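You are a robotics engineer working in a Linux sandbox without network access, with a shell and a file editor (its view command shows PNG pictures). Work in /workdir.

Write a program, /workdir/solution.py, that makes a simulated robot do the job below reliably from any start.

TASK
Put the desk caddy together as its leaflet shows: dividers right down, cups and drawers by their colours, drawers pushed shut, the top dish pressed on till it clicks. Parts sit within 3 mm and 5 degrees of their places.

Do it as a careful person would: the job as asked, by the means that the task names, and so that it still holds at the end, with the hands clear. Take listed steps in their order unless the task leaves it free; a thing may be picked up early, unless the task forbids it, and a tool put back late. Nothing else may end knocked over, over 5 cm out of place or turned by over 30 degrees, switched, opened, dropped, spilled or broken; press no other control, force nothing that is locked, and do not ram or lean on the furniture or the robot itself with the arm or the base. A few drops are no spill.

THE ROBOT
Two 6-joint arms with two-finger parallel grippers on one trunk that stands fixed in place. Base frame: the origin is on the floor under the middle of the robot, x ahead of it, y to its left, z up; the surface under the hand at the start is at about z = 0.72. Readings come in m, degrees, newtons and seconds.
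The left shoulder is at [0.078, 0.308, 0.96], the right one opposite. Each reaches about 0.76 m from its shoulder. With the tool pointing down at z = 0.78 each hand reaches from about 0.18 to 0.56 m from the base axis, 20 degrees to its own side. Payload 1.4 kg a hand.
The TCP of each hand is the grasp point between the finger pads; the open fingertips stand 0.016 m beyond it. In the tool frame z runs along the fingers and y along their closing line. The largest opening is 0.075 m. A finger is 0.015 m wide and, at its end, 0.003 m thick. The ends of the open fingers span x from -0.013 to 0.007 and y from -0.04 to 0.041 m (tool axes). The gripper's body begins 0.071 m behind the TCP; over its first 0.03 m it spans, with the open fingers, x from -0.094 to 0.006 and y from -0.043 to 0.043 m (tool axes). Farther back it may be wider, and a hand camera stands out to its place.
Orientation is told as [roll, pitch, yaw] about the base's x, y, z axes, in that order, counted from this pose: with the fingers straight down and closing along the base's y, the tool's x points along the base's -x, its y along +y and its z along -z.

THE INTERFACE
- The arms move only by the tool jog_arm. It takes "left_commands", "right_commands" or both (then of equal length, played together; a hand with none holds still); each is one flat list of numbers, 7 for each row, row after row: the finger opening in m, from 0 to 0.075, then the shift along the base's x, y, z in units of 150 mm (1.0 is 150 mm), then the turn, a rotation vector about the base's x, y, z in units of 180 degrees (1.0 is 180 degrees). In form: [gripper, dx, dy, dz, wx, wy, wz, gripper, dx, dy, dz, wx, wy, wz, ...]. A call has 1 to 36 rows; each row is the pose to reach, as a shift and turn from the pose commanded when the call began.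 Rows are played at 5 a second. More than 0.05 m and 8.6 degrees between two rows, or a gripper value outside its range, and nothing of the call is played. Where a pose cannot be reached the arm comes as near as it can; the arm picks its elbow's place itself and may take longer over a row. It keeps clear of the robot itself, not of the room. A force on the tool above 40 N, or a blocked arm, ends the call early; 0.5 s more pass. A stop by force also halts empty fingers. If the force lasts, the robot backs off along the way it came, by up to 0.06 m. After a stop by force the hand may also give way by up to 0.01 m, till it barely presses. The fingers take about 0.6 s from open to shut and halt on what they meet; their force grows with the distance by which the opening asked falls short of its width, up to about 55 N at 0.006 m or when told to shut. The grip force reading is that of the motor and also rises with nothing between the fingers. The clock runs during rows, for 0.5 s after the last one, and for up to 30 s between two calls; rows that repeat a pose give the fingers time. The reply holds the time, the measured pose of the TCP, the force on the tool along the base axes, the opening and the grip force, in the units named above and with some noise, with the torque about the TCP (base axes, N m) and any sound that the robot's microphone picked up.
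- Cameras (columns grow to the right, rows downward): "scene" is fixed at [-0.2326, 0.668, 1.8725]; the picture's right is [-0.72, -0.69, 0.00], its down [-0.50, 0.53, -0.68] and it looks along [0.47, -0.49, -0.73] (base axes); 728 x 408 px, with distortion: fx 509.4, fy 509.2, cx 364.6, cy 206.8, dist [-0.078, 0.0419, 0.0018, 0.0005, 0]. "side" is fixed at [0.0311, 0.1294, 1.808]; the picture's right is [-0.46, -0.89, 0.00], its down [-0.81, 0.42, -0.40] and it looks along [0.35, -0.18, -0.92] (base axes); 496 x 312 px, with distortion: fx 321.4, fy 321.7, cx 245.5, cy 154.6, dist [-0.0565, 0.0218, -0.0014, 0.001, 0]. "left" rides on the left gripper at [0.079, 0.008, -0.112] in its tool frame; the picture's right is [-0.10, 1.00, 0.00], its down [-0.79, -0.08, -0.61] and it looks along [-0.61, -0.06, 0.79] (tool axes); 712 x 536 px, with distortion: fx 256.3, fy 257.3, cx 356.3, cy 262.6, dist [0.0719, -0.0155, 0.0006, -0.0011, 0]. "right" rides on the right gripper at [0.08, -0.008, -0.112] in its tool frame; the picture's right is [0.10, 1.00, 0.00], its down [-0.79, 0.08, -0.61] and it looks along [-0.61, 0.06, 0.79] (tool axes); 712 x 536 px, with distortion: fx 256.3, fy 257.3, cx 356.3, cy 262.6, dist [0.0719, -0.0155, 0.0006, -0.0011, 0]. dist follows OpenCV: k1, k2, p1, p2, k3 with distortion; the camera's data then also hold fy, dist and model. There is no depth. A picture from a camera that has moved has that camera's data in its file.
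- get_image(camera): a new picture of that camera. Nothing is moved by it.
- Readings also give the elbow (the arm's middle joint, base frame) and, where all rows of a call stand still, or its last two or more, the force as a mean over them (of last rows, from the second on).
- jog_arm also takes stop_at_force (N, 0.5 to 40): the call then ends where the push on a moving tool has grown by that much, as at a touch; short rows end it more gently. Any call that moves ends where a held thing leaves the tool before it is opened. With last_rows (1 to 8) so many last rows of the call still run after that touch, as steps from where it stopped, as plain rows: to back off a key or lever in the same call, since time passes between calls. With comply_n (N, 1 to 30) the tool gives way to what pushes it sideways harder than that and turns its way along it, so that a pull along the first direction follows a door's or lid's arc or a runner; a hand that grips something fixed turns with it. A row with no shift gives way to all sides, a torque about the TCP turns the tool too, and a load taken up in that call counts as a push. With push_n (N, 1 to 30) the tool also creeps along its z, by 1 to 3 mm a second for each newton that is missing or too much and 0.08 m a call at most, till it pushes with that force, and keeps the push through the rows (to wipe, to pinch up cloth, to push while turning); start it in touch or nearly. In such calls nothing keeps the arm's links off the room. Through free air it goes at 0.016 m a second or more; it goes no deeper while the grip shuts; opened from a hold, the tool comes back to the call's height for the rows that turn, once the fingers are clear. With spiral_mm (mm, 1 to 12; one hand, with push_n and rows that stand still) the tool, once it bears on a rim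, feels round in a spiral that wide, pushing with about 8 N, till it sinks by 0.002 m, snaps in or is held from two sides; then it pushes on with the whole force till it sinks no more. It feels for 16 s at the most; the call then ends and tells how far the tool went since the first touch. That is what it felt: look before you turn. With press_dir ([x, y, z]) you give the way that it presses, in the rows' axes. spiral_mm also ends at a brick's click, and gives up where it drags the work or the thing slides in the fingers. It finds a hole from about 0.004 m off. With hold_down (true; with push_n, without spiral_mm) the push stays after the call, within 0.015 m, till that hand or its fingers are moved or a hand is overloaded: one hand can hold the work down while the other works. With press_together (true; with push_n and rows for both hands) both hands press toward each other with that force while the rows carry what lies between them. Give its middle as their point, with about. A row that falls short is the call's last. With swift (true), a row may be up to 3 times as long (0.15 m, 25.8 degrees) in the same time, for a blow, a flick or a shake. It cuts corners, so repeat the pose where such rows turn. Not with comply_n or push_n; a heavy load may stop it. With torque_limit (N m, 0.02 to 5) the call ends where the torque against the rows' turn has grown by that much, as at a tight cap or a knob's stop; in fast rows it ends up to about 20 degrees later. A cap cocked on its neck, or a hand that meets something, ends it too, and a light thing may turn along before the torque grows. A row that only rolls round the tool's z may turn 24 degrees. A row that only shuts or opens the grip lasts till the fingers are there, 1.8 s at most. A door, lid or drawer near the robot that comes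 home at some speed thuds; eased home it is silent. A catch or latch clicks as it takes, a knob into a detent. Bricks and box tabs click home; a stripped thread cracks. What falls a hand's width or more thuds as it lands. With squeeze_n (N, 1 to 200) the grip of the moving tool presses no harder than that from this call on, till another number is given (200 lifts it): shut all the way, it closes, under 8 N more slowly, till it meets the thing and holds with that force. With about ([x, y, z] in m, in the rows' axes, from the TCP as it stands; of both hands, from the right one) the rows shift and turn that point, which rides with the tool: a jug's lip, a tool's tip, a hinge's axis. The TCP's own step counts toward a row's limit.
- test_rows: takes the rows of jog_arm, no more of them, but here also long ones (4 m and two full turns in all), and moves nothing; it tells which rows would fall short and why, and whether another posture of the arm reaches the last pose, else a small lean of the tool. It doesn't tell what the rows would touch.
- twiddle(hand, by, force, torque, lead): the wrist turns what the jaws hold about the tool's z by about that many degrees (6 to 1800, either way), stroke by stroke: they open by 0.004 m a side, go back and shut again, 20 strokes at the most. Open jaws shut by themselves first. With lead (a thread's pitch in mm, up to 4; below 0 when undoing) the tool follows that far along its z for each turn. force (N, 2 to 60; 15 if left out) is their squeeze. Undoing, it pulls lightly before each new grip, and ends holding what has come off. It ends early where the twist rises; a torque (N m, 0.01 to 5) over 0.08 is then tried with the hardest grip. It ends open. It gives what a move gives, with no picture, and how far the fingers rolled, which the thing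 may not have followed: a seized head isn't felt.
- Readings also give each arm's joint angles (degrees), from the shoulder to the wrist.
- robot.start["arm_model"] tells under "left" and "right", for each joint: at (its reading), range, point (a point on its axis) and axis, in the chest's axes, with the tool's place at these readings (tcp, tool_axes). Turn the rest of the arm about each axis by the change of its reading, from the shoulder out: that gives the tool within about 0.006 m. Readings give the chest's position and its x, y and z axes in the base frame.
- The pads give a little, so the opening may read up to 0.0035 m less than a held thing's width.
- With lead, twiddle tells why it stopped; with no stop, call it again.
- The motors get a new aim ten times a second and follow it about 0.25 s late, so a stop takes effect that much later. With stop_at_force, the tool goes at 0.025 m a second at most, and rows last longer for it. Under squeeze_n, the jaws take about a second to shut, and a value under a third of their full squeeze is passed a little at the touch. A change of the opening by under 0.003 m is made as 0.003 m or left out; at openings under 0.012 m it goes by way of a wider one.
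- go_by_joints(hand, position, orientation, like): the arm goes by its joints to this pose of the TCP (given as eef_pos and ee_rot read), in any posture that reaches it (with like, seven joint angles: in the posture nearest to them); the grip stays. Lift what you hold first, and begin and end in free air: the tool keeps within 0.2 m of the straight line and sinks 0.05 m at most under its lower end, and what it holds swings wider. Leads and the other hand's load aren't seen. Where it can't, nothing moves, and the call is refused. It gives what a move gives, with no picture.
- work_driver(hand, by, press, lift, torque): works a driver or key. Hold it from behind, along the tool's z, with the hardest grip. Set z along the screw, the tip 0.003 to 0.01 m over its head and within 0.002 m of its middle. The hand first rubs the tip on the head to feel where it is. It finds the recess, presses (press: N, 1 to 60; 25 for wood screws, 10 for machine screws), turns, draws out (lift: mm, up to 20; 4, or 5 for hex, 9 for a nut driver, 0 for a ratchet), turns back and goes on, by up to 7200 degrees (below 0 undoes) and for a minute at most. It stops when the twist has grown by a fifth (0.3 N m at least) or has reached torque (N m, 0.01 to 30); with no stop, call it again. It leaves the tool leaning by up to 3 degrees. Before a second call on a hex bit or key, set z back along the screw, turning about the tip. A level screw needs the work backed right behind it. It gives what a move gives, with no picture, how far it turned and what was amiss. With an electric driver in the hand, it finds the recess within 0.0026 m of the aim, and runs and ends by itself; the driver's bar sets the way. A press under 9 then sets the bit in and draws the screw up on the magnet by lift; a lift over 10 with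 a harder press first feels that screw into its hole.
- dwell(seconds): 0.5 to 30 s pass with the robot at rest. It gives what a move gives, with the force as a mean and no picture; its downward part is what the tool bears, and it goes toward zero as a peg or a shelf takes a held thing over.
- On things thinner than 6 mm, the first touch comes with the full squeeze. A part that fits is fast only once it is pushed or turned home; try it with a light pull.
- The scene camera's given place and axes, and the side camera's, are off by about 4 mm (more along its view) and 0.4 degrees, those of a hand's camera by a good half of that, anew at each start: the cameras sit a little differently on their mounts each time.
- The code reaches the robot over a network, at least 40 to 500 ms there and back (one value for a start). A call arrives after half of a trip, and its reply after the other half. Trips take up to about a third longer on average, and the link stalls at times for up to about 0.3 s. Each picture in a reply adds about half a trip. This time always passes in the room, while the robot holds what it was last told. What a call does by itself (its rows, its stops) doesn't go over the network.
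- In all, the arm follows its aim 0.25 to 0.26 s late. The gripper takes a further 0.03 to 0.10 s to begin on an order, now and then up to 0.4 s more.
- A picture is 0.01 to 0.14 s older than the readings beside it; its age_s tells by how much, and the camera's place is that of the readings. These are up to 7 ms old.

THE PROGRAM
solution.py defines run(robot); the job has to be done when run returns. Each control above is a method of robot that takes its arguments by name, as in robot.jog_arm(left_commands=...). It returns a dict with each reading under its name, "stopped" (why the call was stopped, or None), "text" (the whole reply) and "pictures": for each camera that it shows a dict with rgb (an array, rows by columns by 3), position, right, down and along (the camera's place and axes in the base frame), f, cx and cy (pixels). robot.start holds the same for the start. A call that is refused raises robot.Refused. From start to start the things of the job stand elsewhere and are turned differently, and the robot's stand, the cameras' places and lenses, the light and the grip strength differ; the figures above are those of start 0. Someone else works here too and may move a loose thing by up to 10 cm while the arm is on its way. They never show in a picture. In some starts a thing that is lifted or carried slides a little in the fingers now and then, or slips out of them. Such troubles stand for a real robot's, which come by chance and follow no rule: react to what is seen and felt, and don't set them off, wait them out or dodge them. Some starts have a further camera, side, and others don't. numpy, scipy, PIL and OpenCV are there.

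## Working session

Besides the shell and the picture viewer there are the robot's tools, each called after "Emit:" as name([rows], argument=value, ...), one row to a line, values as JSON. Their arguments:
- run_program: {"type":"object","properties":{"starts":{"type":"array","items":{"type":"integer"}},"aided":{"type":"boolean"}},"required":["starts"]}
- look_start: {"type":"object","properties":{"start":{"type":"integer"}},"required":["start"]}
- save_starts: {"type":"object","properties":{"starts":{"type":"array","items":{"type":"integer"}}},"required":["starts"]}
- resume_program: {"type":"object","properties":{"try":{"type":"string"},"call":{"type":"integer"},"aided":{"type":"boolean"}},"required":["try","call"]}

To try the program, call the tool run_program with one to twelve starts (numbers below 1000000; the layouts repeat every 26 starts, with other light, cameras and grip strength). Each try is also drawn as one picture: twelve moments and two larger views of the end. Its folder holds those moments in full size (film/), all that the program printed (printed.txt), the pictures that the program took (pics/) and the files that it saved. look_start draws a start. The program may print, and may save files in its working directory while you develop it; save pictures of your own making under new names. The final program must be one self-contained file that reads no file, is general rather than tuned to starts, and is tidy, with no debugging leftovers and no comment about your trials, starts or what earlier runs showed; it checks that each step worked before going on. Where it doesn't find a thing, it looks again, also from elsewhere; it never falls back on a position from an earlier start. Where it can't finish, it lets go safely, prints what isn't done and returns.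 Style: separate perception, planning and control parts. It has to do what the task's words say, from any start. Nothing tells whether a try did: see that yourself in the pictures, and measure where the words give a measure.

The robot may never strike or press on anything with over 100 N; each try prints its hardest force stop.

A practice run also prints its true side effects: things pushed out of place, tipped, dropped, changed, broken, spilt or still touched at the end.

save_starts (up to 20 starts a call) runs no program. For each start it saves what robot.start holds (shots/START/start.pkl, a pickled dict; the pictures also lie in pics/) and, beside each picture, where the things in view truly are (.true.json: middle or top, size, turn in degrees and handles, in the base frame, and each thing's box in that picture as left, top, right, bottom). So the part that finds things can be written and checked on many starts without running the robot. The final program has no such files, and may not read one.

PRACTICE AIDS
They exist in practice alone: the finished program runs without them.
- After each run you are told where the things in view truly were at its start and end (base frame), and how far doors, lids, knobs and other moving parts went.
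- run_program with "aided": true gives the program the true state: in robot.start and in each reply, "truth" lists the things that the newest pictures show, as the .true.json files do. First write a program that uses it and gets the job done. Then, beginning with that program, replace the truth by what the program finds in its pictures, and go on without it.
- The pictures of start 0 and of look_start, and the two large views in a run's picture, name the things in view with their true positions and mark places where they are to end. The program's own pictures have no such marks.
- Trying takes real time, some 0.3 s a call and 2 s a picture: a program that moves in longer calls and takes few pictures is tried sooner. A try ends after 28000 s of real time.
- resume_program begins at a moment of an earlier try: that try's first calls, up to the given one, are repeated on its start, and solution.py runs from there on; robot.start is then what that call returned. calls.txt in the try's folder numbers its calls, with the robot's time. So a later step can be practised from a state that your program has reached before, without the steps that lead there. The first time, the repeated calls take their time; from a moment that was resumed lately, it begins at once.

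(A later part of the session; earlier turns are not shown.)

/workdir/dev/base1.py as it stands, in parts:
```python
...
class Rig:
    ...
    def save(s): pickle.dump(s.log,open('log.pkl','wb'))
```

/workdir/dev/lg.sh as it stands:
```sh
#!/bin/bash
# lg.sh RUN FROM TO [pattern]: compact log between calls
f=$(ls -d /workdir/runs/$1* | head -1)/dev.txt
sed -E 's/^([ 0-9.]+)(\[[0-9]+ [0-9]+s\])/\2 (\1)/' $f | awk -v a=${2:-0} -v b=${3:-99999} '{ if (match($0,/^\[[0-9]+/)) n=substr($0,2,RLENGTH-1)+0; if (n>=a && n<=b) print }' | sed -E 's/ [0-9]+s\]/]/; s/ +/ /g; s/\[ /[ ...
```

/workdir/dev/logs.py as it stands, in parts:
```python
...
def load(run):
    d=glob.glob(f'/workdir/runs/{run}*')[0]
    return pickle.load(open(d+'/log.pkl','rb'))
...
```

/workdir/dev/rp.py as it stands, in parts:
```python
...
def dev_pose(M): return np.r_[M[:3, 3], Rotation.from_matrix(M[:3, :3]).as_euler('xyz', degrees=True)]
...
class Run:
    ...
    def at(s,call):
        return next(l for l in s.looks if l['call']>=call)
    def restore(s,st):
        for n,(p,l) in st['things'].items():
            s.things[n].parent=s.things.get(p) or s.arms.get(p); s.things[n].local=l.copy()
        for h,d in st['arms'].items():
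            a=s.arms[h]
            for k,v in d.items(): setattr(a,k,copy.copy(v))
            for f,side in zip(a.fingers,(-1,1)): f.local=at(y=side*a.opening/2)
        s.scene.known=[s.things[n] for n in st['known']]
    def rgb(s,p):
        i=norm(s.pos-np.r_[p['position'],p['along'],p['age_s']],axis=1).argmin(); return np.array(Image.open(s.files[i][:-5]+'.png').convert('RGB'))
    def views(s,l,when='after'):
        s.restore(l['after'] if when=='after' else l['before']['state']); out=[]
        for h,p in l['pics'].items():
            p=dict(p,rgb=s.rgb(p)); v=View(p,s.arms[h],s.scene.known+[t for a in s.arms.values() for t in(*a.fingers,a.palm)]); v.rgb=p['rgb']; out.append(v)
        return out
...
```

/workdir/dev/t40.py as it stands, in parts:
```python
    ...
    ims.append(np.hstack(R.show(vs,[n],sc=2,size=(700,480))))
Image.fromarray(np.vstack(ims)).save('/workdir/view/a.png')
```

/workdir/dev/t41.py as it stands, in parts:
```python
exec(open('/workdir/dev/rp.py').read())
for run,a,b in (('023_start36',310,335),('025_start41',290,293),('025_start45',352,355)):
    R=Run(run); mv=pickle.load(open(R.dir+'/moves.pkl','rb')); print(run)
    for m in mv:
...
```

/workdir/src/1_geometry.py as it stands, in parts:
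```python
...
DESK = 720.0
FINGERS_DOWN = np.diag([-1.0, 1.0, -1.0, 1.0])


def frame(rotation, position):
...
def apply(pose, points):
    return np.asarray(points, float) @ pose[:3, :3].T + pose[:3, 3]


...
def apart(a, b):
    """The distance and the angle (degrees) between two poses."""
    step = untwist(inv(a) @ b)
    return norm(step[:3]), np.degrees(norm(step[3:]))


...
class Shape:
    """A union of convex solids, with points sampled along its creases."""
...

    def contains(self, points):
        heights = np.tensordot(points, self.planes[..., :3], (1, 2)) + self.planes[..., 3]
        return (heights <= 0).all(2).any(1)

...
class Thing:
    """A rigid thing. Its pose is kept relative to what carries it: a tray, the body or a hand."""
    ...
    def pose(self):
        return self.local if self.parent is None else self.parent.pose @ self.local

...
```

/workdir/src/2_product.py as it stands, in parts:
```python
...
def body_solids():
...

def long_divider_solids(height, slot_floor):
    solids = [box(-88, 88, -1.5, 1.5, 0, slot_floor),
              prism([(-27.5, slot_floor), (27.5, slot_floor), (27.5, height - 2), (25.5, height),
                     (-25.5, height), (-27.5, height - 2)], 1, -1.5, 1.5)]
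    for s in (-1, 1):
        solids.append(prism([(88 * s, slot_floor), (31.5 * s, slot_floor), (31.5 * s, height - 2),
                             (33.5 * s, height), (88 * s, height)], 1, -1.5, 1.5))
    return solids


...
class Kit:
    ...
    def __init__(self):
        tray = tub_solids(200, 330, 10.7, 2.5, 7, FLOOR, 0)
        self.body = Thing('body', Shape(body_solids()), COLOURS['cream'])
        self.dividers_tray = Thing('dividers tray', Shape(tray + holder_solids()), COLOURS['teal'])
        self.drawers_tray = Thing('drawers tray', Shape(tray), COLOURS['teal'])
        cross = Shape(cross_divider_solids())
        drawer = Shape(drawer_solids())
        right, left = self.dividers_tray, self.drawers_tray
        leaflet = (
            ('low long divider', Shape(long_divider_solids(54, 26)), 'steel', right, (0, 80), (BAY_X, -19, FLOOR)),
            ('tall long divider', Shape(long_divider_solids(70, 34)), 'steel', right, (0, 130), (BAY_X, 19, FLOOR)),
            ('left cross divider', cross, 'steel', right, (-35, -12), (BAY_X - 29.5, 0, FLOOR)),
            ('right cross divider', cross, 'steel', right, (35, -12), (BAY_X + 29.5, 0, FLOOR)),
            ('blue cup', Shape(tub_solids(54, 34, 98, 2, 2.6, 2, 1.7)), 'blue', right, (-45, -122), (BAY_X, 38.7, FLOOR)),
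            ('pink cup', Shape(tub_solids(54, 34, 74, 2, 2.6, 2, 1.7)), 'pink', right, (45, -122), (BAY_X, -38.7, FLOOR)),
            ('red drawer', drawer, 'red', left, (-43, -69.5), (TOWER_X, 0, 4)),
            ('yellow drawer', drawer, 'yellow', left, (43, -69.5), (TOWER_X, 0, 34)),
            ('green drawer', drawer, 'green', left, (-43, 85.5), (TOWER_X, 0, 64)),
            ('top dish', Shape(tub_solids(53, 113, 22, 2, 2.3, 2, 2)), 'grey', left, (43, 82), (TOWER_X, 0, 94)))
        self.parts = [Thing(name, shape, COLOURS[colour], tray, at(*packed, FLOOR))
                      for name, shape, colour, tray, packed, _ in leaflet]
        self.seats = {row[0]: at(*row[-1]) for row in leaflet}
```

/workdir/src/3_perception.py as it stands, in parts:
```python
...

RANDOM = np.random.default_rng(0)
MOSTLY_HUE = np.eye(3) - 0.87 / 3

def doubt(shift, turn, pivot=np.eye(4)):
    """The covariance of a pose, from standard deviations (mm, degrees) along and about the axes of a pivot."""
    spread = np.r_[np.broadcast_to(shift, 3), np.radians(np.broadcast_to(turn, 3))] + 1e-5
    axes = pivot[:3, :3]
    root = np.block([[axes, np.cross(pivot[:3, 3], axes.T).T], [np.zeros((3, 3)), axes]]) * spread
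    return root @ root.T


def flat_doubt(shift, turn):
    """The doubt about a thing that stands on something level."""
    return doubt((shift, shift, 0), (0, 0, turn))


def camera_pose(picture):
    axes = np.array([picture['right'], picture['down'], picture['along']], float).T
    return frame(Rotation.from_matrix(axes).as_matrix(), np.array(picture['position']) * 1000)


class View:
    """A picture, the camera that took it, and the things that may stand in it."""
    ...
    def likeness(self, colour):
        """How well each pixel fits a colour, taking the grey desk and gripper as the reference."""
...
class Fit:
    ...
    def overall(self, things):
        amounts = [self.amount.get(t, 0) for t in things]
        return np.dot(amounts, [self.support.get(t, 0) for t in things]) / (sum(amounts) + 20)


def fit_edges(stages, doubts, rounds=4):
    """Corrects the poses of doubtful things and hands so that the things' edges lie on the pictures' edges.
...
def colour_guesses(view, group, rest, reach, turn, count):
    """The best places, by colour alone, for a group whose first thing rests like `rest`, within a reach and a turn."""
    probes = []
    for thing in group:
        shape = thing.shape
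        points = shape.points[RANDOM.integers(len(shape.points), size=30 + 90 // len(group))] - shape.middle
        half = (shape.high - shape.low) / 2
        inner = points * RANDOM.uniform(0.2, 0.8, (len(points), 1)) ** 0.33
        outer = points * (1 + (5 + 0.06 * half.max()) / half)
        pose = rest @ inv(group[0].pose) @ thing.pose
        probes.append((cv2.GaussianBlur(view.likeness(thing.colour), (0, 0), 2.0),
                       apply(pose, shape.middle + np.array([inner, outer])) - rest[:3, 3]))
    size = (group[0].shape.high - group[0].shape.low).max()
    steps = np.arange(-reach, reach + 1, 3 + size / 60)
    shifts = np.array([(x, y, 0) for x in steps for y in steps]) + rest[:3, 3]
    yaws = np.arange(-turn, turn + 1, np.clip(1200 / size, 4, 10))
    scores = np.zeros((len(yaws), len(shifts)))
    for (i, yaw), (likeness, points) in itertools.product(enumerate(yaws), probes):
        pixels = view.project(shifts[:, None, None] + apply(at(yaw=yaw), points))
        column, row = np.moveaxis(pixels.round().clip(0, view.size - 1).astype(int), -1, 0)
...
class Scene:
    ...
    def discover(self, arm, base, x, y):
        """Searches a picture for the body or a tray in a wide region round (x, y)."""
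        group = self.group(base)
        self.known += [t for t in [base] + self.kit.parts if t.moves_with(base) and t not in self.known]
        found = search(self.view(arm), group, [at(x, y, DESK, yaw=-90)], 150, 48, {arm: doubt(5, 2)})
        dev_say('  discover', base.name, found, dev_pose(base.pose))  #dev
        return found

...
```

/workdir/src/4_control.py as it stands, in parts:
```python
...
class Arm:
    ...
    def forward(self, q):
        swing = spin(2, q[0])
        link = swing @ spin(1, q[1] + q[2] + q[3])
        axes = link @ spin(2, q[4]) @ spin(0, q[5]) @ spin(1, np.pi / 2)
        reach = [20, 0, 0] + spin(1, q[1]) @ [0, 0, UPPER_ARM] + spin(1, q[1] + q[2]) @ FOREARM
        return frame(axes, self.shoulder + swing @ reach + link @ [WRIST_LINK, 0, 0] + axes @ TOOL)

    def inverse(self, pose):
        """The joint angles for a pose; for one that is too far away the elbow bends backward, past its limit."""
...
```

View /workdir/runs/026_start53/film.png

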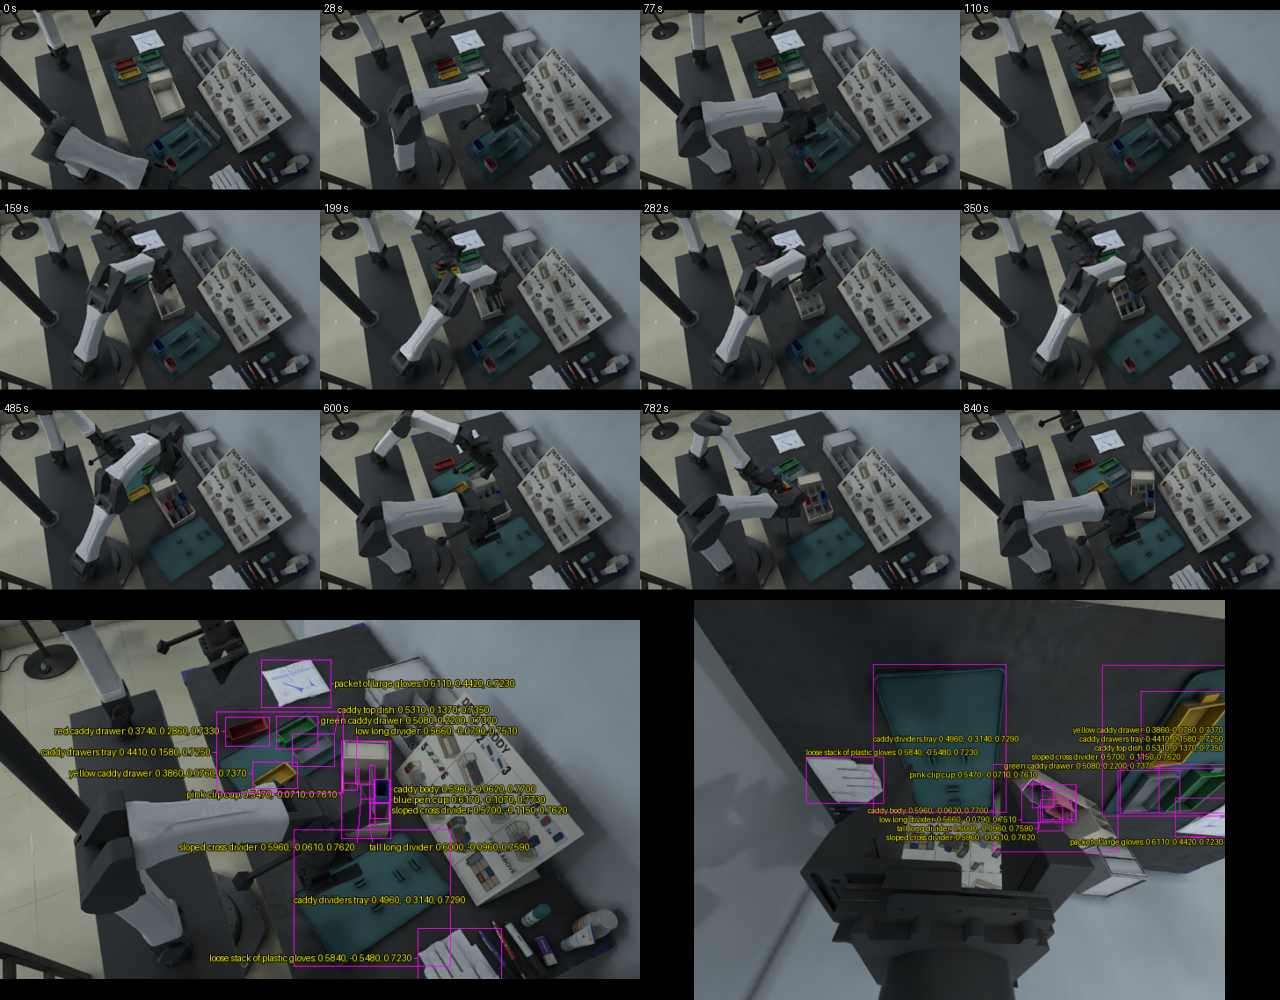

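```bash
cd /workdir; W=200 dev/lg.sh 026_start53 240 290; cd dev; cat > t44.py <<'E'
exec(open('/workdir/dev/rp.py').read())
import sys
R=Run(sys.argv[1]); a,b=int(sys.argv[2]),int(sys.argv[3]); mv=pickle.load(open(R.dir+'/moves.pkl','rb')); ev=[]
for m in mv:
    if a<=m['call']<=b:
        arm=R.arms[m['side']]; p=arm.forward(m['q']+m['offsets']); e=arm.forward(m['rows'][-1]+m['offsets'])
        ev.append((m['call'],f"{m['t']:.0f}s {m['side']} n={len(m['rows'])} {p[:3,3].round()} tilt {np.degrees(np.arccos(-p[2,2])):.0f} goal {e[:3,3].round()} open {m['opening']:.0f} f {m['f']}"))
last={}
for l in R.looks:
    now={n:(np.round(np.array(t[0]['centre'])*1e3).astype(int).tolist(),t[0]['yaw']) for n,t in l['truth'].items() if 'yaw' in t[0] and 'cross' not in n}
    ch={n:v for n,v in now.items() if n not in last or np.abs(np.subtract(v[0],last[n][0])).max()>2}
    last.update(ch)
    if a<=l['call']<=b and ch: ev.append((l['call'],'   TRUE '+str(ch)))
for c,s in sorted(ev): print(c,s[:330])
E
python3 t44.py 026_start53 258 290
```

```text
[240] look body=0.69/887 pink cu=0.44/117 | [0.2 -0.3 0.1 -0.4 0.4 0.3] true [0.3 -0.4 0] yaw 0 tilt 1
[240] ( 0.5) bottom [0.2 -0.3 0.1 -0.4 0.4 0.3]
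[245] look body=0.69/838 pink cu=0.49/139 | [0.3 0.8 -0.4 0 0.1 -0] true [0.2 0.6 0] yaw 0
[245] SEATED? pink cup 0.9 0.1 true [0.2 0.6 0] yaw 0
[247] grasp red drawer lean 0 tilt 30.0 ease 24.7
[250] look drawers=0.62/395 red dra=0.81/167
[252] look drawers=0.58/433 red dra=0.81/152
[254] look drawers=0.53/408 red dra=0.82/129
[257] look drawers=0.50/351 red dra=0.76/160
[258] gripped 52.2 [-0.7 -0.4 0.1 0 0 -0]
[262] look body=0.37/481 red dra=0.48/239 moved [3.6 -3.2 -14.1 -1.9 -2.6 0.8] body [-2.3 4.9 7.8] | [-45.8 -132.8 1.4 -0.7 4 -4] true [-114 -132.8 2.2] yaw -3 tilt 4
[262] SETBACK the red drawer or the body was not seen
[267] look body=0.38/394
[270] discover body False [528.4 -27 720 0 0 -86.3]
[272] discover body False [528.4 -27 720 0 0 -86.3]
[274] discover body False [528.4 -27 720 0 0 -86.3]
[276] discover body False [528.4 -27 720 0 0 -86.3]
[278] discover body False [528.4 -27 720 0 0 -86.3]
[278] SETBACK the body was not found
[283] look body=0.16/397
[286] discover body False [528.4 -27 720 0 0 -86.3]
[288] discover body False [528.4 -27 720 0 0 -86.3]
[290] discover body False [528.4 -27 720 0 0 -86.3]
258 436s left n=4 [355. 284. 744.] tilt 30 goal [359. 283. 746.] open 52 f [-0.9, -1.2, 0.1]
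259 439s left n=9 [353. 285. 768.] tilt 29 goal [358. 284. 773.] open 52 f [0.5, 0.0, -1.3]
260 444s left n=24 [344.  99. 760.] tilt 32 goal [338.  77. 749.] open 52 f [-3.6, 5.1, 13.7]
262    TRUE {'body': ([529, -81, 770], -85.0), 'low long divider': ([512, -111, 751], -85.0), 'tall long divider': ([550, -107, 759], -85.0), 'blue cup': ([569, -105, 773], -85.0), 'pink cup': ([493, -113, 761], -85.0), 'red drawer': ([372, 110, 739], -88.0), 'yellow drawer': ([384, 49, 737], -79.0), 'green drawer': ([511, 189, 737]
263 446s right n=3 [ 352. -111.  881.] tilt 40 goal [ 355. -111.  881.] open 68 f [0.8, 0.3, 0.3]
264 448s right n=4 [ 348. -120.  891.] tilt 40 goal [ 351. -120.  897.] open 68 f [0.0, 0.0, -0.5]
265 449s right n=3 [ 348. -120.  892.] tilt 40 goal [ 350. -120.  897.] open 68 f [0.7, 0.9, -1.0]
266 450s left n=3 [345. 100. 761.] tilt 32 goal [344.  99. 760.] open 52 f [-0.4, 0.5, 0.5]
268 455s left n=20 [344. 251. 786.] tilt 25 goal [347. 250. 789.] open 52 f [0.9, -1.1, -1.3]
269 458s right n=14 [455. -63. 971.] tilt 12 goal [456. -60. 967.] open 68 f [-1.4, -0.6, -0.5]
271 463s right n=8 [406. -60. 969.] tilt 12 goal [405. -61. 973.] open 68 f [2.1, 1.0, 0.7]
273 467s right n=9 [444.  19. 971.] tilt 19 goal [445.  21. 966.] open 68 f [-1.4, -1.0, -0.7]
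275 471s right n=12 [ 456. -151.  969.] tilt 12 goal [ 456. -152.  973.] open 68 f [2.5, 1.2, 0.8]
277 476s right n=9 [503. -69. 970.] tilt 19 goal [503. -67. 966.] open 68 f [-2.3, -1.3, -1.0]
279 479s right n=3 [504. -69. 971.] tilt 19 goal [504. -69. 970.] open 68 f [-1.0, -1.3, -0.2]
280 480s right n=4 [498. -72. 982.] tilt 20 goal [497. -72. 989.] open 68 f [2.9, 0.9, 1.0]
281 481s right n=3 [498. -72. 981.] tilt 20 goal [498. -72. 987.] open 68 f [-3.3, -1.6, -2.3]
282 482s left n=3 [343. 251. 786.] tilt 25 goal [344. 251. 786.] open 52 f [0.1, 0.0, 0.0]
283    TRUE {'red drawer': ([367, 253, 761], -87.0)}
284 485s left n=11 [341. 250. 786.] tilt 26 goal [343. 249. 789.] open 52 f [1.2, 0.5, -1.3]
285 487s right n=7 [456. -62. 969.] tilt 12 goal [454. -61. 973.] open 68 f [2.5, 0.5, 0.3]
287 491s right n=8 [407. -61. 969.] tilt 12 goal [405. -61. 973.] open 68 f [1.9, 1.7, 0.2]
289 496s right n=9 [445.  20. 969.] tilt 19 goal [445.  21. 966.] open 68 f [-1.8, -0.6, -0.3]
```

```bash
cd /workdir/dev; cat > t45.py <<'E'
exec(open('/workdir/dev/rp.py').read())
import sys,re
res={}
for d in sorted(sum([glob.glob(f'/workdir/runs/{p}*') for p in sys.argv[1:]],[])):
    if not os.path.exists(d+'/looks.pkl'): continue
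    seen=set()
    for l in pickle.load(open(d+'/looks.pkl','rb')):
        b=l['before']
        if not b or len(l['pics'])<2: continue
        n=b['stages'][-1][0][0]; par,loc=b['state']['things'][n]
        if par not in('left','right'): continue
        mv=dev_pose(inv(loc)@l['after']['things'][n][1]); first=n not in seen; seen.add(n)
        if first: res.setdefault(n,[]).append(mv)
        if norm(mv[:3])>6 or norm(mv[3:])>5: print(os.path.basename(d),l['call'],n,'first' if first else '',mv.round(1),'sup %.2f'%l['support'].get(n,0))
for n,v in res.items(): v=np.array(v); print(f'{n:20s}',len(v),v.mean(0).round(1),v.std(0).round(1))
E
OMP_NUM_THREADS=1 python3 t45.py 022 023 025 026; ls /workdir/runs/026_start53/pics | wc -l; ls /workdir/runs/026_start53/pics | sed -n 300,310p; grep -c get_image /workdir/runs/026_start53/calls.txt
```

```text
022_start12 145 left cross divider first [-1.8 -7.7  0.6  0.7  0.2 -0.2] sup 0.61
022_start4 108 tall long divider first [-1.4  2.7  6.9  0.1 -0.1 -0.3] sup 0.69
022_start4 143 left cross divider first [ 3.1 -5.3  0.5  0.8 -0.5 -0.5] sup 0.54
022_start6 470 top dish first [-1.4  2.7  5.5  3.1 -0.4 -0.4] sup 0.56
022_start8 81 low long divider first [-1.5 -1.   5.8  0.   0.2 -0.1] sup 0.61
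022_start8 147 left cross divider first [-1.  -5.8 -1.7  0.3 -0.2 -0.1] sup 0.61
023_start27 131 left cross divider first [ 1.3 -6.4 -4.5  1.  -0.7 -0. ] sup 0.59
023_start27 194 blue cup first [  1.1   4.4 -10.9   2.2  -0.3   0. ] sup 0.63
023_start27 246 pink cup  [ 0.5  5.9  8.7  6.6 -0.5 -0.2] sup 0.41
023_start29 89 tall long divider first [-2.4  0.   7.4  0.   0.4  0.1] sup 0.72
023_start30 143 left cross divider first [ 2.7 -3.1 -6.1 -1.2 -0.4 -0.4] sup 0.56
023_start33 159 left cross divider first [ 1.5 -7.6 -1.1 -0.1 -0.6 -0.1] sup 0.57
023_start34 152 left cross divider first [-0.4 -6.2  0.5  0.3 -0.4 -0.3] sup 0.54
023_start36 166 left cross divider first [-0.4 -6.4  0.8  0.3 -0.1  0.1] sup 0.64
025_start38 130 tall long divider first [-2.  -1.1 -6.9 -0.2  2.8  0. ] sup 0.70
025_start39 610 top dish  [-1.1  2.3  4.5  6.4 -0.1  1.1] sup 0.50
025_start40 699 top dish  [ 0.9 -2.8  2.5  5.2  0.4  1.3] sup 0.45
025_start40 711 top dish  [ 0.1  7.6 -0.   1.3  0.9 -0.1] sup 0.56
025_start41 222 blue cup first [ 0.7  3.9  8.8  2.2  0.2 -0. ] sup 0.60
025_start41 539 top dish first [ 0.4  4.2  8.6 -0.8 -0.3 -0.2] sup 0.55
025_start42 546 top dish  [ 0.2 -5.   4.4 -0.5 -0.3 -0.7] sup 0.36
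025_start42 552 top dish  [ 0.2  9.8 -1.6 -0.9  0.  -0.2] sup 0.48
025_start49 147 left cross divider first [ 0.2 -6.6  1.2  0.6 -0.3 -0.3] sup 0.56
025_start49 246 pink cup first [-0.4 -3.2  7.5 -3.8  0.  -0.1] sup 0.54
025_start49 481 top dish first [ 1.3  2.5  6.9  1.1 -0.5 -0.1] sup 0.59
025_start49 527 top dish  [1.  1.8 3.4 7.7 1.4 0.6] sup 0.48
026_start52 213 blue cup first [-0.2  3.8 -5.1  2.3 -0.3 -0.2] sup 0.65
026_start52 255 pink cup first [-0.9 -2.7  6.  -3.   0.  -0.2] sup 0.52
026_start52 268 pink cup  [ 0.4  7.   4.5  7.3 -0.2  0. ] sup 0.43
026_start53 262 red drawer first [  3.6  -3.2 -14.1  -1.9  -2.6   0.8] sup 0.48
026_start54 433 green drawer first [ 0.3 -0.7 -3.8 -5.7 -0.  -0.1] sup 0.50
026_start55 508 top dish first [-2.2  4.2  2.6  5.   0.6 -0. ] sup 0.55
026_start56 212 left cross divider first [ 2.3 -6.3  0.9  0.2 -0.3 -0.2] sup 0.64
026_start56 294 blue cup  [ 1.  -6.6  0.7 -3.6 -0.6 -0.8] sup 0.56
026_start58 219 blue cup first [-0.3 -2.5  7.6 -2.8 -0.1 -0. ] sup 0.64
026_start59 203 left cross divider first [ 1.1 -8.8 -1.3  0.4 -0.4  0.2] sup 0.58
026_start59 234 right cross divider first [ 1.1 -8.1  2.   0.3 -0.2  0. ] sup 0.62
026_start59 267 blue cup first [ 0.7  2.5  5.5  1.8 -0.1  0.1] sup 0.57
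026_start59 569 top dish first [-0.6  3.3  6.3  0.9 -0.2  0. ] sup 0.51
026_start61 229 blue cup first [ 1.5  0.4 -7.5  0.2 -0.5 -0.1] sup 0.62
low long divider     42 [-1.  -0.   1.3 -0.1  0.6 -0. ] [0.9 1.  1.9 0.4 0.3 0.2]
tall long divider    42 [-0.3  0.2  0.2 -0.  -0.2 -0.1] [1.1 1.1 2.8 0.1 0.7 0.2]
left cross divider   42 [ 0.5 -1.8  0.3  0.4 -0.3 -0.2] [1.2 3.5 1.7 0.6 0.2 0.2]
right cross divider  42 [ 0.3  0.3  0.6  0.5 -0.2 -0.2] [1.1 2.2 1.2 0.3 0.2 0.2]
blue cup             42 [ 0.   0.9  2.3  0.7  0.  -0.1] [0.8 1.6 3.3 0.8 0.6 0.3]
pink cup             41 [-0.   1.2  2.7  0.4 -0.  -0.2] [0.8 1.4 1.5 1.  0.5 0.3]
red drawer           40 [ 0.3  0.9 -0.2 -0.3 -0.4  0.1] [1.  1.9 2.5 1.1 0.4 0.5]
yellow drawer        37 [ 0.2  0.7  0.  -0.1 -0.4 -0. ] [0.9 1.3 1.  0.8 0.2 0.5]
green drawer         37 [ 0.2  1.1 -0.2 -0.5 -0.4 -0.1] [0.9 1.5 1.5 1.5 0.2 0.4]
top dish             37 [ 0.   1.4  2.1  0.9 -0.2 -0. ] [1.  1.3 2.1 1.  0.2 0.2]
334
474_left.png
476_left.json
476_left.png
482_left.json
482_left.png
483_right.json
483_right.png
485_left.json
485_left.png
486_right.json
486_right.png
163
```

```bash
cd /workdir/dev; cat >> rp.py <<'E'
def pic_of_call(r,call):
    """the picture taken by a get_image call"""
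    gs=[int(l.split()[0]) for l in open(r.dir+'/calls.txt') if 'get_image' in l]
    f=r.files[gs.index(call)]; p=json.load(open(f)); p['rgb']=np.array(Image.open(f[:-5]+'.png').convert('RGB')); return p,f.split('_')[-1][:-5]
def view_of_call(r,call):
    p,h=pic_of_call(r,call); a=r.arms[h]; a.joints=a.inverse(camera_pose(p)@inv(a.told_mount)); a.local=np.eye(4)
    v=View(p,a,r.scene.known+[t for a in r.arms.values() for t in(*a.fingers,a.palm)]); v.rgb=p['rgb']; return v
E
cat > t46.py <<'E'
exec(open('/workdir/dev/rp.py').read())
r=Run('026_start53'); ims=[]
for call,(x,y) in zip((270,272,274,276),((528,-27),(478,-27),(528,63),(528,-117))):
    r.restore(r.at(267)['after']); r.arms['left'].joints=r.at(283)['after']['arms']['left']['joints']
    v=view_of_call(r,call); b=r.kit.body; b.local=at(z=-1000)
    gs=colour_guesses(v,[b],at(x,y,DESK,yaw=-90),150,48,4); lk=v.likeness(b.colour)
    print(call,[dev_pose(g)[[0,1,5]].round().tolist() for g in gs])
    b.local=at(529,-81,DESK,yaw=-85); f=fit_edges([([b],[v])],{b:flat_doubt(7,5),v.owner:doubt(5,2)},5); print('  true fit',f.overall([b]),dev_pose(b.pose))
    ims.append(np.hstack([v.rgb[::-1,::-1],np.repeat((lk[::-1,::-1,None]*255).astype(np.uint8),3,2)])[::2,::2])
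Image.fromarray(np.vstack([np.hstack(ims[:2]),np.hstack(ims[2:])])).save('/workdir/view/a.png')
E
OMP_NUM_THREADS=1 python3 t46.py
```

```text
270 [[532.0, 89.0, -43.0], [539.0, 103.0, -78.0], [525.0, -30.0, -108.0], [560.0, 96.0, -103.0]]
  true fit 0.7307182733870092 [532.55 -83.05 720.    -0.     0.   -84.49]
272 [[601.0, 82.0, -133.0], [538.0, 89.0, -68.0], [580.0, 75.0, -133.0], [552.0, 5.0, -48.0]]
  true fit 0.7188581725902997 [532.29 -82.63 720.    -0.     0.   -84.43]
274 [[525.0, -38.0, -133.0], [490.0, -45.0, -128.0], [504.0, -45.0, -113.0], [504.0, -73.0, -118.0]]
  true fit 0.684467861536812 [532.13 -83.15 720.    -0.     0.   -84.76]
276 [[497.0, -99.0, -108.0], [518.0, 13.0, -138.0], [525.0, -36.0, -108.0], [553.0, -1.0, -43.0]]
  true fit 0.6942661338383471 [532.67 -84.45 720.    -0.     0.   -84.03]
```

View /workdir/view/a.png

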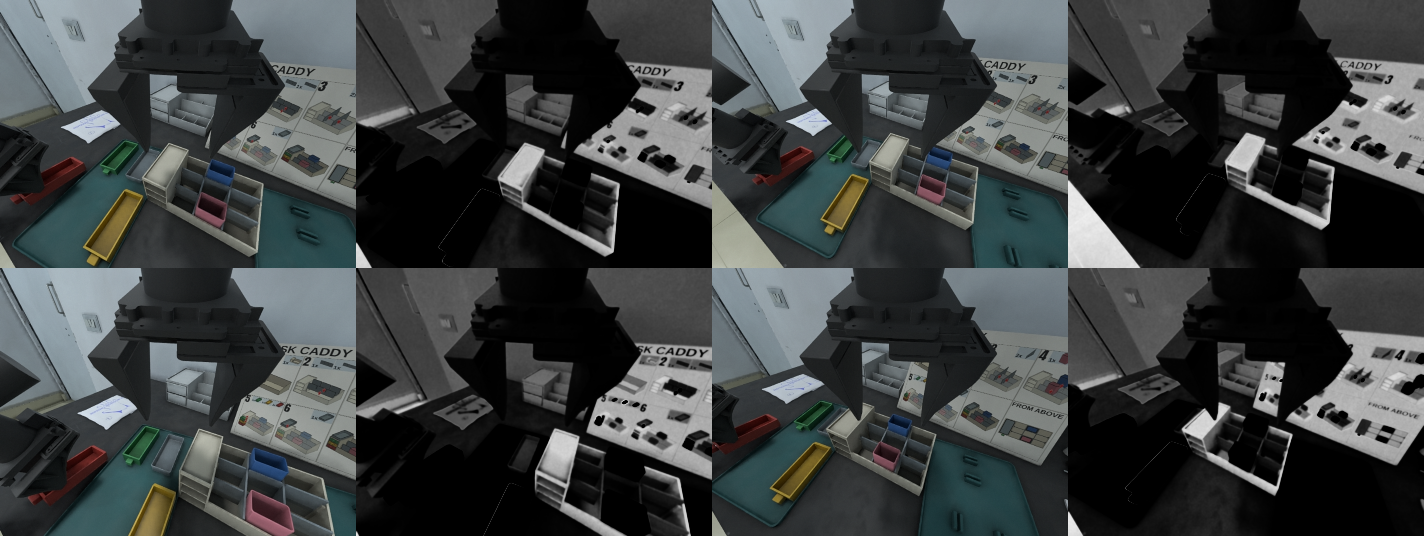

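```bash
cd /workdir/dev; cat > t47.py <<'E'
"""body search on logged views, in all phases"""
exec(open('/workdir/dev/rp.py').read())
import sys
rng=np.random.default_rng(1); res={}
cases=[]
for rn in sys.argv[1:]:
    r=Run(rn); got=Counter()
    for l in r.looks:
        if not l['before'] or l['support'].get('body',0)<.55: continue
        k=sum(p=='body' for p,_ in l['after']['things'].values()); ph=0 if k==0 else 2 if k<3 else 4 if k<5 else 6 if k<7 else 9
        for i,(h,p) in enumerate(l['pics'].items()):
            if p['position'][2]>.95 and got[ph,h]<1: got[ph,h]+=1; cases.append((r,l,i,ph))
t0=time.time()
for r,l,i,ph in cases:
    v=r.views(l)[i]; b=r.kit.body; true=b.pose; r.scene.view=lambda arm:v; v.owner.local=np.eye(4)
    dx,dy=rng.uniform(-70,70,2); b.local=at(dx,dy)@true
    ok=r.scene.discover(v.owner,b,*b.pose[:2,3]); d=apart(b.pose,true)
    res.setdefault((ph,v.owner.side),[]).append(0 if not ok else 1 if d[0]<14 and d[1]<4 else -1)
for k in sorted(res): print(k,res[k])
print('mean',np.mean([x==1 for v in res.values() for x in v]),'wrong',sum(x==-1 for v in res.values() for x in v),(time.time()-t0)/len(cases))
E
export OMP_NUM_THREADS=1; python3 t47.py 026_start50 026_start53 026_start55 026_start58 026_start59 025_start41
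```

```text
(0, 'left') [1, -1, 0, 1, 1, 1]
(0, 'right') [1, 1, 1, 1, 1, 1]
(2, 'left') [0, 0, 0, 0, 1, 0]
(2, 'right') [0, 1, 0, -1, 0, -1]
(4, 'left') [0, 0, 0, 0, 1, 0]
(4, 'right') [0, 0, -1, 1, -1, 0]
(6, 'left') [0, 0, 0, 0, 0, 0]
(6, 'right') [0, 0, 0, 0, 0, 0]
(9, 'left') [0, 0, 0, -1, 0]
(9, 'right') [-1, 1, 0, -1, 0]
mean 0.25862068965517243 wrong 8 2.061494132568096
```

```bash
cd /workdir; python3 - <<'E'
def edit(p,*pairs):
    s=open(p).read()
    for a,b in pairs:
        assert s.count(a)==1,(a,s.count(a)); s=s.replace(a,b)
    open(p,'w').write(s)
edit('src/1_geometry.py',
('''FINGERS_DOWN = np.diag([-1.0, 1.0, -1.0, 1.0])
''','''FINGERS_DOWN = np.diag([-1.0, 1.0, -1.0, 1.0])
RANDOM = np.random.default_rng(0)
'''),
('''    def contains(self, points):''','''    def probes(self, count):
        """Random points that should show the thing's colour, and as many that should not."""
        points = self.points[RANDOM.integers(len(self.points), size=count)] - self.middle
        half = (self.high - self.low) / 2
        inner = points * RANDOM.uniform(0.2, 0.8, (count, 1)) ** 0.33
        return self.middle + np.array([inner, points * (1 + (5 + 0.06 * half.max()) / half)])

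    def contains(self, points):'''))
edit('src/2_product.py',
('''def long_divider_solids''','''class BodyShape(Shape):
    """The body is known by its tower and walls against the desk, whatever stands in its bay."""
    BRIGHT = [(-115, -65, -50, 55, 80, 98)] * 2 + [(-58, 115, -60, -57, 5, 38)] * 2 + [
        (-58, 115, 57, 60, 68, 76), (117, 120, -55, 40, 30, 42)]
    DARK = [(-120, 120, -76, -67, 0, 0)] * 2 + [
        (-140, -128, -60, 0, 0, 0), (128, 140, -60, 0, 0, 0), (-145, -130, -40, 60, 95, 100), (-50, 110, -45, 0, 44, 50)]

    def probes(self, count):
        limits = np.array([self.BRIGHT, self.DARK])[:, np.arange(count) % 6]
        return RANDOM.uniform(limits[..., ::2], limits[..., 1::2])


def long_divider_solids'''),
("Thing('body', Shape(body_solids())","Thing('body', BodyShape(body_solids())"))
edit('src/3_perception.py',
('''RANDOM = np.random.default_rng(0)
''',''),
('''        shape = thing.shape
        points = shape.points[RANDOM.integers(len(shape.points), size=30 + 90 // len(group))] - shape.middle
        half = (shape.high - shape.low) / 2
        inner = points * RANDOM.uniform(0.2, 0.8, (len(points), 1)) ** 0.33
        outer = points * (1 + (5 + 0.06 * half.max()) / half)
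''',''),
('''apply(pose, shape.middle + np.array([inner, outer])) - rest[:3, 3]))''','''apply(pose, thing.shape.probes(30 + 90 // len(group))) - rest[:3, 3]))'''))
E
cd dev; export OMP_NUM_THREADS=1; python3 t47.py 026_start50 026_start53 026_start55 026_start58 026_start59 025_start41
```

```text
(0, 'left') [1, 1, 0, 0, 1, 1]
(0, 'right') [1, 1, 1, -1, 1, -1]
(2, 'left') [1, 1, 1, 1, 1, 1]
(2, 'right') [1, 1, 1, -1, 1, 1]
(4, 'left') [1, 1, 1, 1, 1, 1]
(4, 'right') [1, 1, 1, 1, 1, 1]
(6, 'left') [1, 1, 1, 1, 1, 1]
(6, 'right') [1, 1, 1, 1, 1, 1]
(9, 'left') [0, 0, 1, 0, 1]
(9, 'right') [1, 1, 1, 1, 1]
mean 0.8620689655172413 wrong 3 2.165774164528682
```

```bash
cd /workdir; sed -i 's/, (-50, 110, -45, 0, 44, 50)\]/, (130, 145, -40, 30, 45, 60)]/' src/2_product.py; cat > dev/t48.py <<'E'
"""first search of the body and trays, on the survey's first views"""
exec(open('/workdir/dev/rp.py').read())
import sys
out=[]
for d in sorted(sum([glob.glob(f'/workdir/runs/{p}*') for p in sys.argv[2:]],[])):
    r=Run(os.path.basename(d)); seen=set()
    for l in r.looks:
        if l['kind']!='sight': continue
        h=list(l['pics'])[0]; n=next(n for n in l['support'] if n=='body' or 'tray' in n)
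        if (h,n) in seen or sys.argv[1] not in n: continue
        seen.add((h,n)); v=r.views(l)[0]; b=r.things[n]; true=b.pose; r.scene.view=lambda arm:v
        v.owner.offsets=np.zeros(6); v.owner.mount=v.owner.told_mount
        ok=r.scene.discover(v.owner,b,505,-30 if n=='body' else 280*v.owner.sign); fit=inv(v.owner.camera)@b.pose
        r.restore(l['after']); e=apart(fit,inv(v.owner.camera)@true)
        out.append(0 if not ok else 1 if e[0]<10 and e[1]<4 else -1)
print(out,np.mean(np.array(out)==1))
E
cd dev; export OMP_NUM_THREADS=1; (python3 t48.py body 025 026 > /tmp/b.txt &) ; python3 t47.py 026_start50 026_start53 026_start55 026_start58 026_start59 025_start41; sleep 5; cat /tmp/b.txt
```

```text
(0, 'left') [1, 1, 0, 1, 1, 1]
(0, 'right') [1, 1, 1, 1, 1, 1]
(2, 'left') [1, 1, 1, 1, 1, 1]
(2, 'right') [1, 1, 1, -1, 1, 1]
(4, 'left') [1, 1, 1, 1, 1, 1]
(4, 'right') [1, 1, 1, 1, 1, 1]
(6, 'left') [1, 1, 1, 1, 1, -1]
(6, 'right') [1, 1, 1, 1, 1, 1]
(9, 'left') [0, 0, 0, 0, 1]
(9, 'right') [1, 1, 1, 1, 1]
mean 0.8793103448275862 wrong 2 2.2496849668437036
[1, 1, 1, 1, 1, 1, 1, 1, 1, 1, 1, 1, 1, 1, 1, 1, 1, 1, 1, 1, 1, 1, 1, 1, 1, 1, 1, 1, 1, 1, 1, 1, 1, 1, 1, 1, 1, 1, 1, 1, 1, 1, 1, 1, 1, 1, 1, 1] 1.0
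```

```bash
cd /workdir/dev; cat > t49.py <<'E'
"""jumps of things by truth, and supports of the body"""
exec(open('/workdir/dev/rp.py').read())
import sys
sup=[]
for d in sorted(sum([glob.glob(f'/workdir/runs/{p}*') for p in sys.argv[1:]],[])):
    if not os.path.exists(d+'/looks.pkl'): continue
    last={}; shifts=[int(l.split('[')[1].split()[0]) for l in open(d+'/dev.txt') if '] body [' in l and 'look' not in l]
    for l in pickle.load(open(d+'/looks.pkl','rb')):
        if 'body' in l['support']: sup.append((round(l['support']['body'],2),os.path.basename(d),l['call']))
        for n,t in l['truth'].items():
            if 'yaw' not in t[0] or 'cross' in n or n not in l['after']['things']: continue
            par=l['after']['things'][n][0]; now=np.r_[np.array(t[0]['centre'])*1e3,t[0]['yaw']]
            if n in last and par not in('left','right','body') and norm((now-last[n])[:2])>22 and not(n=='body' and any(0<l['call']-s<30 for s in shifts)):
                print(os.path.basename(d),l['call'],n,(now-last[n]).round(),'placed',sum(p=='body' for p,_ in l['after']['things'].values()))
            last[n]=now
print(sorted(sup)[:25])
E
OMP_NUM_THREADS=1 python3 t49.py 022 023 025 026
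```

```text
022_start1 7 body [90. -6.  0. -3.] placed 0
022_start1 393 body [ 38. -22.   0. -13.] placed 7
023_start35 590 top dish [-64.  45.   0.   0.] placed 9
025_start41 441 green drawer [-65.  -4.   0.   1.] placed 8
025_start48 373 yellow drawer [ -2.  91.   0. -11.] placed 7
026_start53 262 body [ 14. -54.   0.   9.] placed 6
026_start53 262 yellow drawer [   0. -152.    0.   11.] placed 6
026_start53 262 green drawer [-28. -98.   0.  11.] placed 6
026_start53 262 top dish [-12. -96.   0.  11.] placed 6
026_start53 262 drawers tray [ -19. -112.    0.   11.] placed 6
026_start53 332 red drawer [ 21.  36. -28.  -1.] placed 6
026_start53 345 yellow drawer [ 4. 22.  0.  3.] placed 6
026_start53 345 green drawer [-5. 29.  0.  3.] placed 6
026_start53 345 top dish [ 0. 30.  0.  3.] placed 6
026_start53 345 drawers tray [-1. 25.  0.  3.] placed 6
026_start53 463 body [23. -2.  0. -7.] placed 6
026_start55 481 top dish [-16.  82.   0.  -3.] placed 9
026_start59 477 green drawer [-52. -14.   0.   1.] placed 8
[(np.float64(0.11), '022_start1', 393), (np.float64(0.11), '022_start1', 400), (np.float64(0.12), '022_start1', 9), (np.float64(0.12), '022_start1', 13), (np.float64(0.13), '022_start1', 7), (np.float64(0.16), '022_start1', 11), (np.float64(0.16), '026_start53', 283), (np.float64(0.17), '026_start53', 299), (np.float64(0.17), '026_start53', 315), (np.float64(0.24), '026_start53', 466), (np.float64(0.37), '026_start53', 262), (np.float64(0.38), '026_start53', 267), (np.float64(0.47), '025_start42', 116), (np.float64(0.53), '022_start5', 32), (np.float64(0.53), '025_start40', 32), (np.float64(0.55), '022_start1', 43), (np.float64(0.55), '025_start48', 32), (np.float64(0.56), '022_start1', 64), (np.float64(0.56), '022_start1', 417), (np.float64(0.56), '023_start28', 32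), (np.float64(0.56), '025_start48', 53), (np.float64(0.56), '025_start48', 292), (np.float64(0.57), '022_start1', 37), (np.float64(0.57), '022_start5', 51), (np.float64(0.57), '022_start5', 53)]
```

```bash
cd /workdir; grep SETBACK runs/026_start57/dev.txt; dev/lg.sh 026_start57 55 100;  cd dev; python3 t44.py 026_start57 78 92 | grep -v TRUE; cd ..; dev/lg.sh 025_start42 96 130; cd dev;  python3 t44.py 025_start42 98 110 | grep -v TRUE
```

```text
[75 153s] SETBACK the fingers met something near the low long divider
[59] look body=0.75/654
[60] grasp low long divider lean 0 tilt 18.0 ease 12.0
[63] look divider=0.57/228 low lon=0.82/200
[65] look divider=0.52/209 low lon=0.78/124 moved [0.2 -0.8 0.2 -0.8 0 0.1]
[67] look divider=0.42/218 low lon=0.71/127
[70] look divider=0.30/123 low lon=0.69/133
[75] SETBACK the fingers met something near the low long divider
[82] look body=0.58/73
[85] discover body True [509.4 -44.8 720 0 0 -91]
[87] look divider=0.62/184
[88] look divider=0.61/184 low lon=0.71/101
[89] grasp low long divider lean 0 tilt 18.0 ease 12.6
[92] look divider=0.53/217 low lon=0.79/199
[94] look divider=0.53/210 low lon=0.78/140
[96] look divider=0.46/212 low lon=0.74/131 moved [-0.2 0.8 -0.2 0.8 -0.1 0.2]
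[98] look divider=0.32/124 low lon=0.68/132
78 159s right n=12 [ 576. -304.  867.] tilt 18 goal [ 577. -304.  875.] open 25 f [0.6, 0.2, -1.2]
79 160s left n=3 [388.  89. 915.] tilt 35 goal [389.  88. 916.] open 75 f [0.5, 0.0, 0.8]
80 161s left n=4 [383.  95. 928.] tilt 34 goal [383.  95. 933.] open 75 f [1.0, -0.9, -0.5]
81 163s left n=3 [383.  95. 928.] tilt 34 goal [383.  95. 932.] open 75 f [0.7, -0.3, -0.9]
83 166s left n=14 [342. 310. 960.] tilt 10 goal [340. 312. 964.] open 75 f [0.6, 0.1, -1.3]
84 170s right n=17 [435. -74. 968.] tilt 12 goal [436. -74. 973.] open 25 f [0.6, 0.8, -0.8]
86 176s right n=15 [ 498. -299.  976.] tilt 13 goal [ 500. -299.  975.] open 25 f [1.2, -0.5, 0.1]
89 180s left n=15 [385.  83. 913.] tilt 35 goal [384.  81. 909.] open 75 f [-0.8, -0.2, 0.5]
90 182s right n=4 [ 498. -299.  976.] tilt 13 goal [ 500. -299.  975.] open 25 f [-1.2, -0.1, 0.7]
91 186s right n=20 [ 576. -297.  854.] tilt 18 goal [ 576. -299.  850.] open 25 f [-3.9, -0.9, -0.2]
[98] look divider=0.45/217 tall lo=0.69/106
[100] look divider=0.42/237 tall lo=0.69/115
[102] look divider=0.46/243 tall lo=0.71/120
[104] look divider=0.47/206 tall lo=0.67/136
[109] SETBACK the fingers met something near the tall long divider
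[116] look body=0.47/130
[119] look divider=0.57/159
[120] look divider=0.59/159 tall lo=0.57/111
[121] grasp tall long divider lean 8 tilt 32.0 ease 16.2
[124] look divider=0.47/228 tall lo=0.68/101
[126] look divider=0.43/251 tall lo=0.71/117
[128] look divider=0.44/242 tall lo=0.72/120
[130] look divider=0.45/212 tall lo=0.66/139
99 202s right n=6 [ 602. -317.  851.] tilt 33 goal [ 600. -314.  843.] open 38 f [-0.8, 0.4, 0.4]
101 205s right n=8 [ 598. -313.  813.] tilt 33 goal [ 597. -311.  810.] open 38 f [-3.0, 0.1, 0.2]
103 208s right n=8 [ 599. -314.  782.] tilt 33 goal [ 596. -314.  774.] open 38 f [3.1, -0.8, -0.3]
105 210s right n=4 [ 597. -316.  777.] tilt 33 goal [ 599. -317.  785.] open 38 f [2.4, -0.3, -1.0]
106 212s right n=4 [ 596. -316.  777.] tilt 33 goal [ 598. -316.  784.] open 38 f [-0.5, 0.6, -1.2]
107 214s right n=5 [ 596. -315.  778.] tilt 33 goal [ 600. -316.  787.] open 38 f [0.5, 0.2, -0.6]
108 215s right n=4 [ 599. -315.  782.] tilt 33 goal [ 601. -316.  788.] open 38 f [0.1, 0.1, -0.6]
109 217s right n=4 [ 596. -315.  776.] tilt 33 goal [ 598. -317.  784.] open 38 f [3.6, -1.0, -0.5]
110 218s right n=3 [ 594. -315.  775.] tilt 33 goal [ 596. -315.  776.] open 38 f [-0.5, -0.2, -0.7]
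```

```bash
cd /workdir/dev; cat > t50.py <<'E'
exec(open('/workdir/dev/rp.py').read())
import sys
r=Run('026_start50'); out=[]
for d in sorted(sum([glob.glob(f'/workdir/runs/{p}*') for p in sys.argv[1:]],[])):
    for m in pickle.load(open(d+'/moves.pkl','rb')):
        a=r.arms[m['side']]; R=m['rows']
        if len(R)>2 and np.abs(R[-1]-R[-2]).max()<1e-9 and np.abs(R[-1]-R[0]).max()>1e-3:
            out.append((round(apart(a.forward(m['q']),a.forward(R[-1]))[0],1),os.path.basename(d),m['call'],len(R)))
out.sort(); print(len(out),np.percentile([o[0] for o in out],[50,90,99])); print(*out[-14:],sep='\n')
E
OMP_NUM_THREADS=1 python3 t50.py 025 026
```

```text
1653 [4.5 7.1 9.4]
(np.float64(9.6), '026_start52', 27, 11)
(np.float64(9.7), '026_start56', 311, 7)
(np.float64(9.9), '026_start55', 96, 21)
(np.float64(10.0), '025_start40', 108, 19)
(np.float64(10.2), '025_start43', 482, 18)
(np.float64(10.3), '025_start43', 417, 17)
(np.float64(10.5), '025_start47', 255, 7)
(np.float64(10.5), '026_start61', 478, 18)
(np.float64(13.7), '025_start47', 235, 7)
(np.float64(25.8), '026_start53', 260, 24)
(np.float64(27.3), '026_start53', 433, 27)
(np.float64(125.5), '025_start45', 354, 19)
(np.float64(224.4), '025_start41', 292, 28)
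(np.float64(237.8), '026_start53', 375, 27)
```

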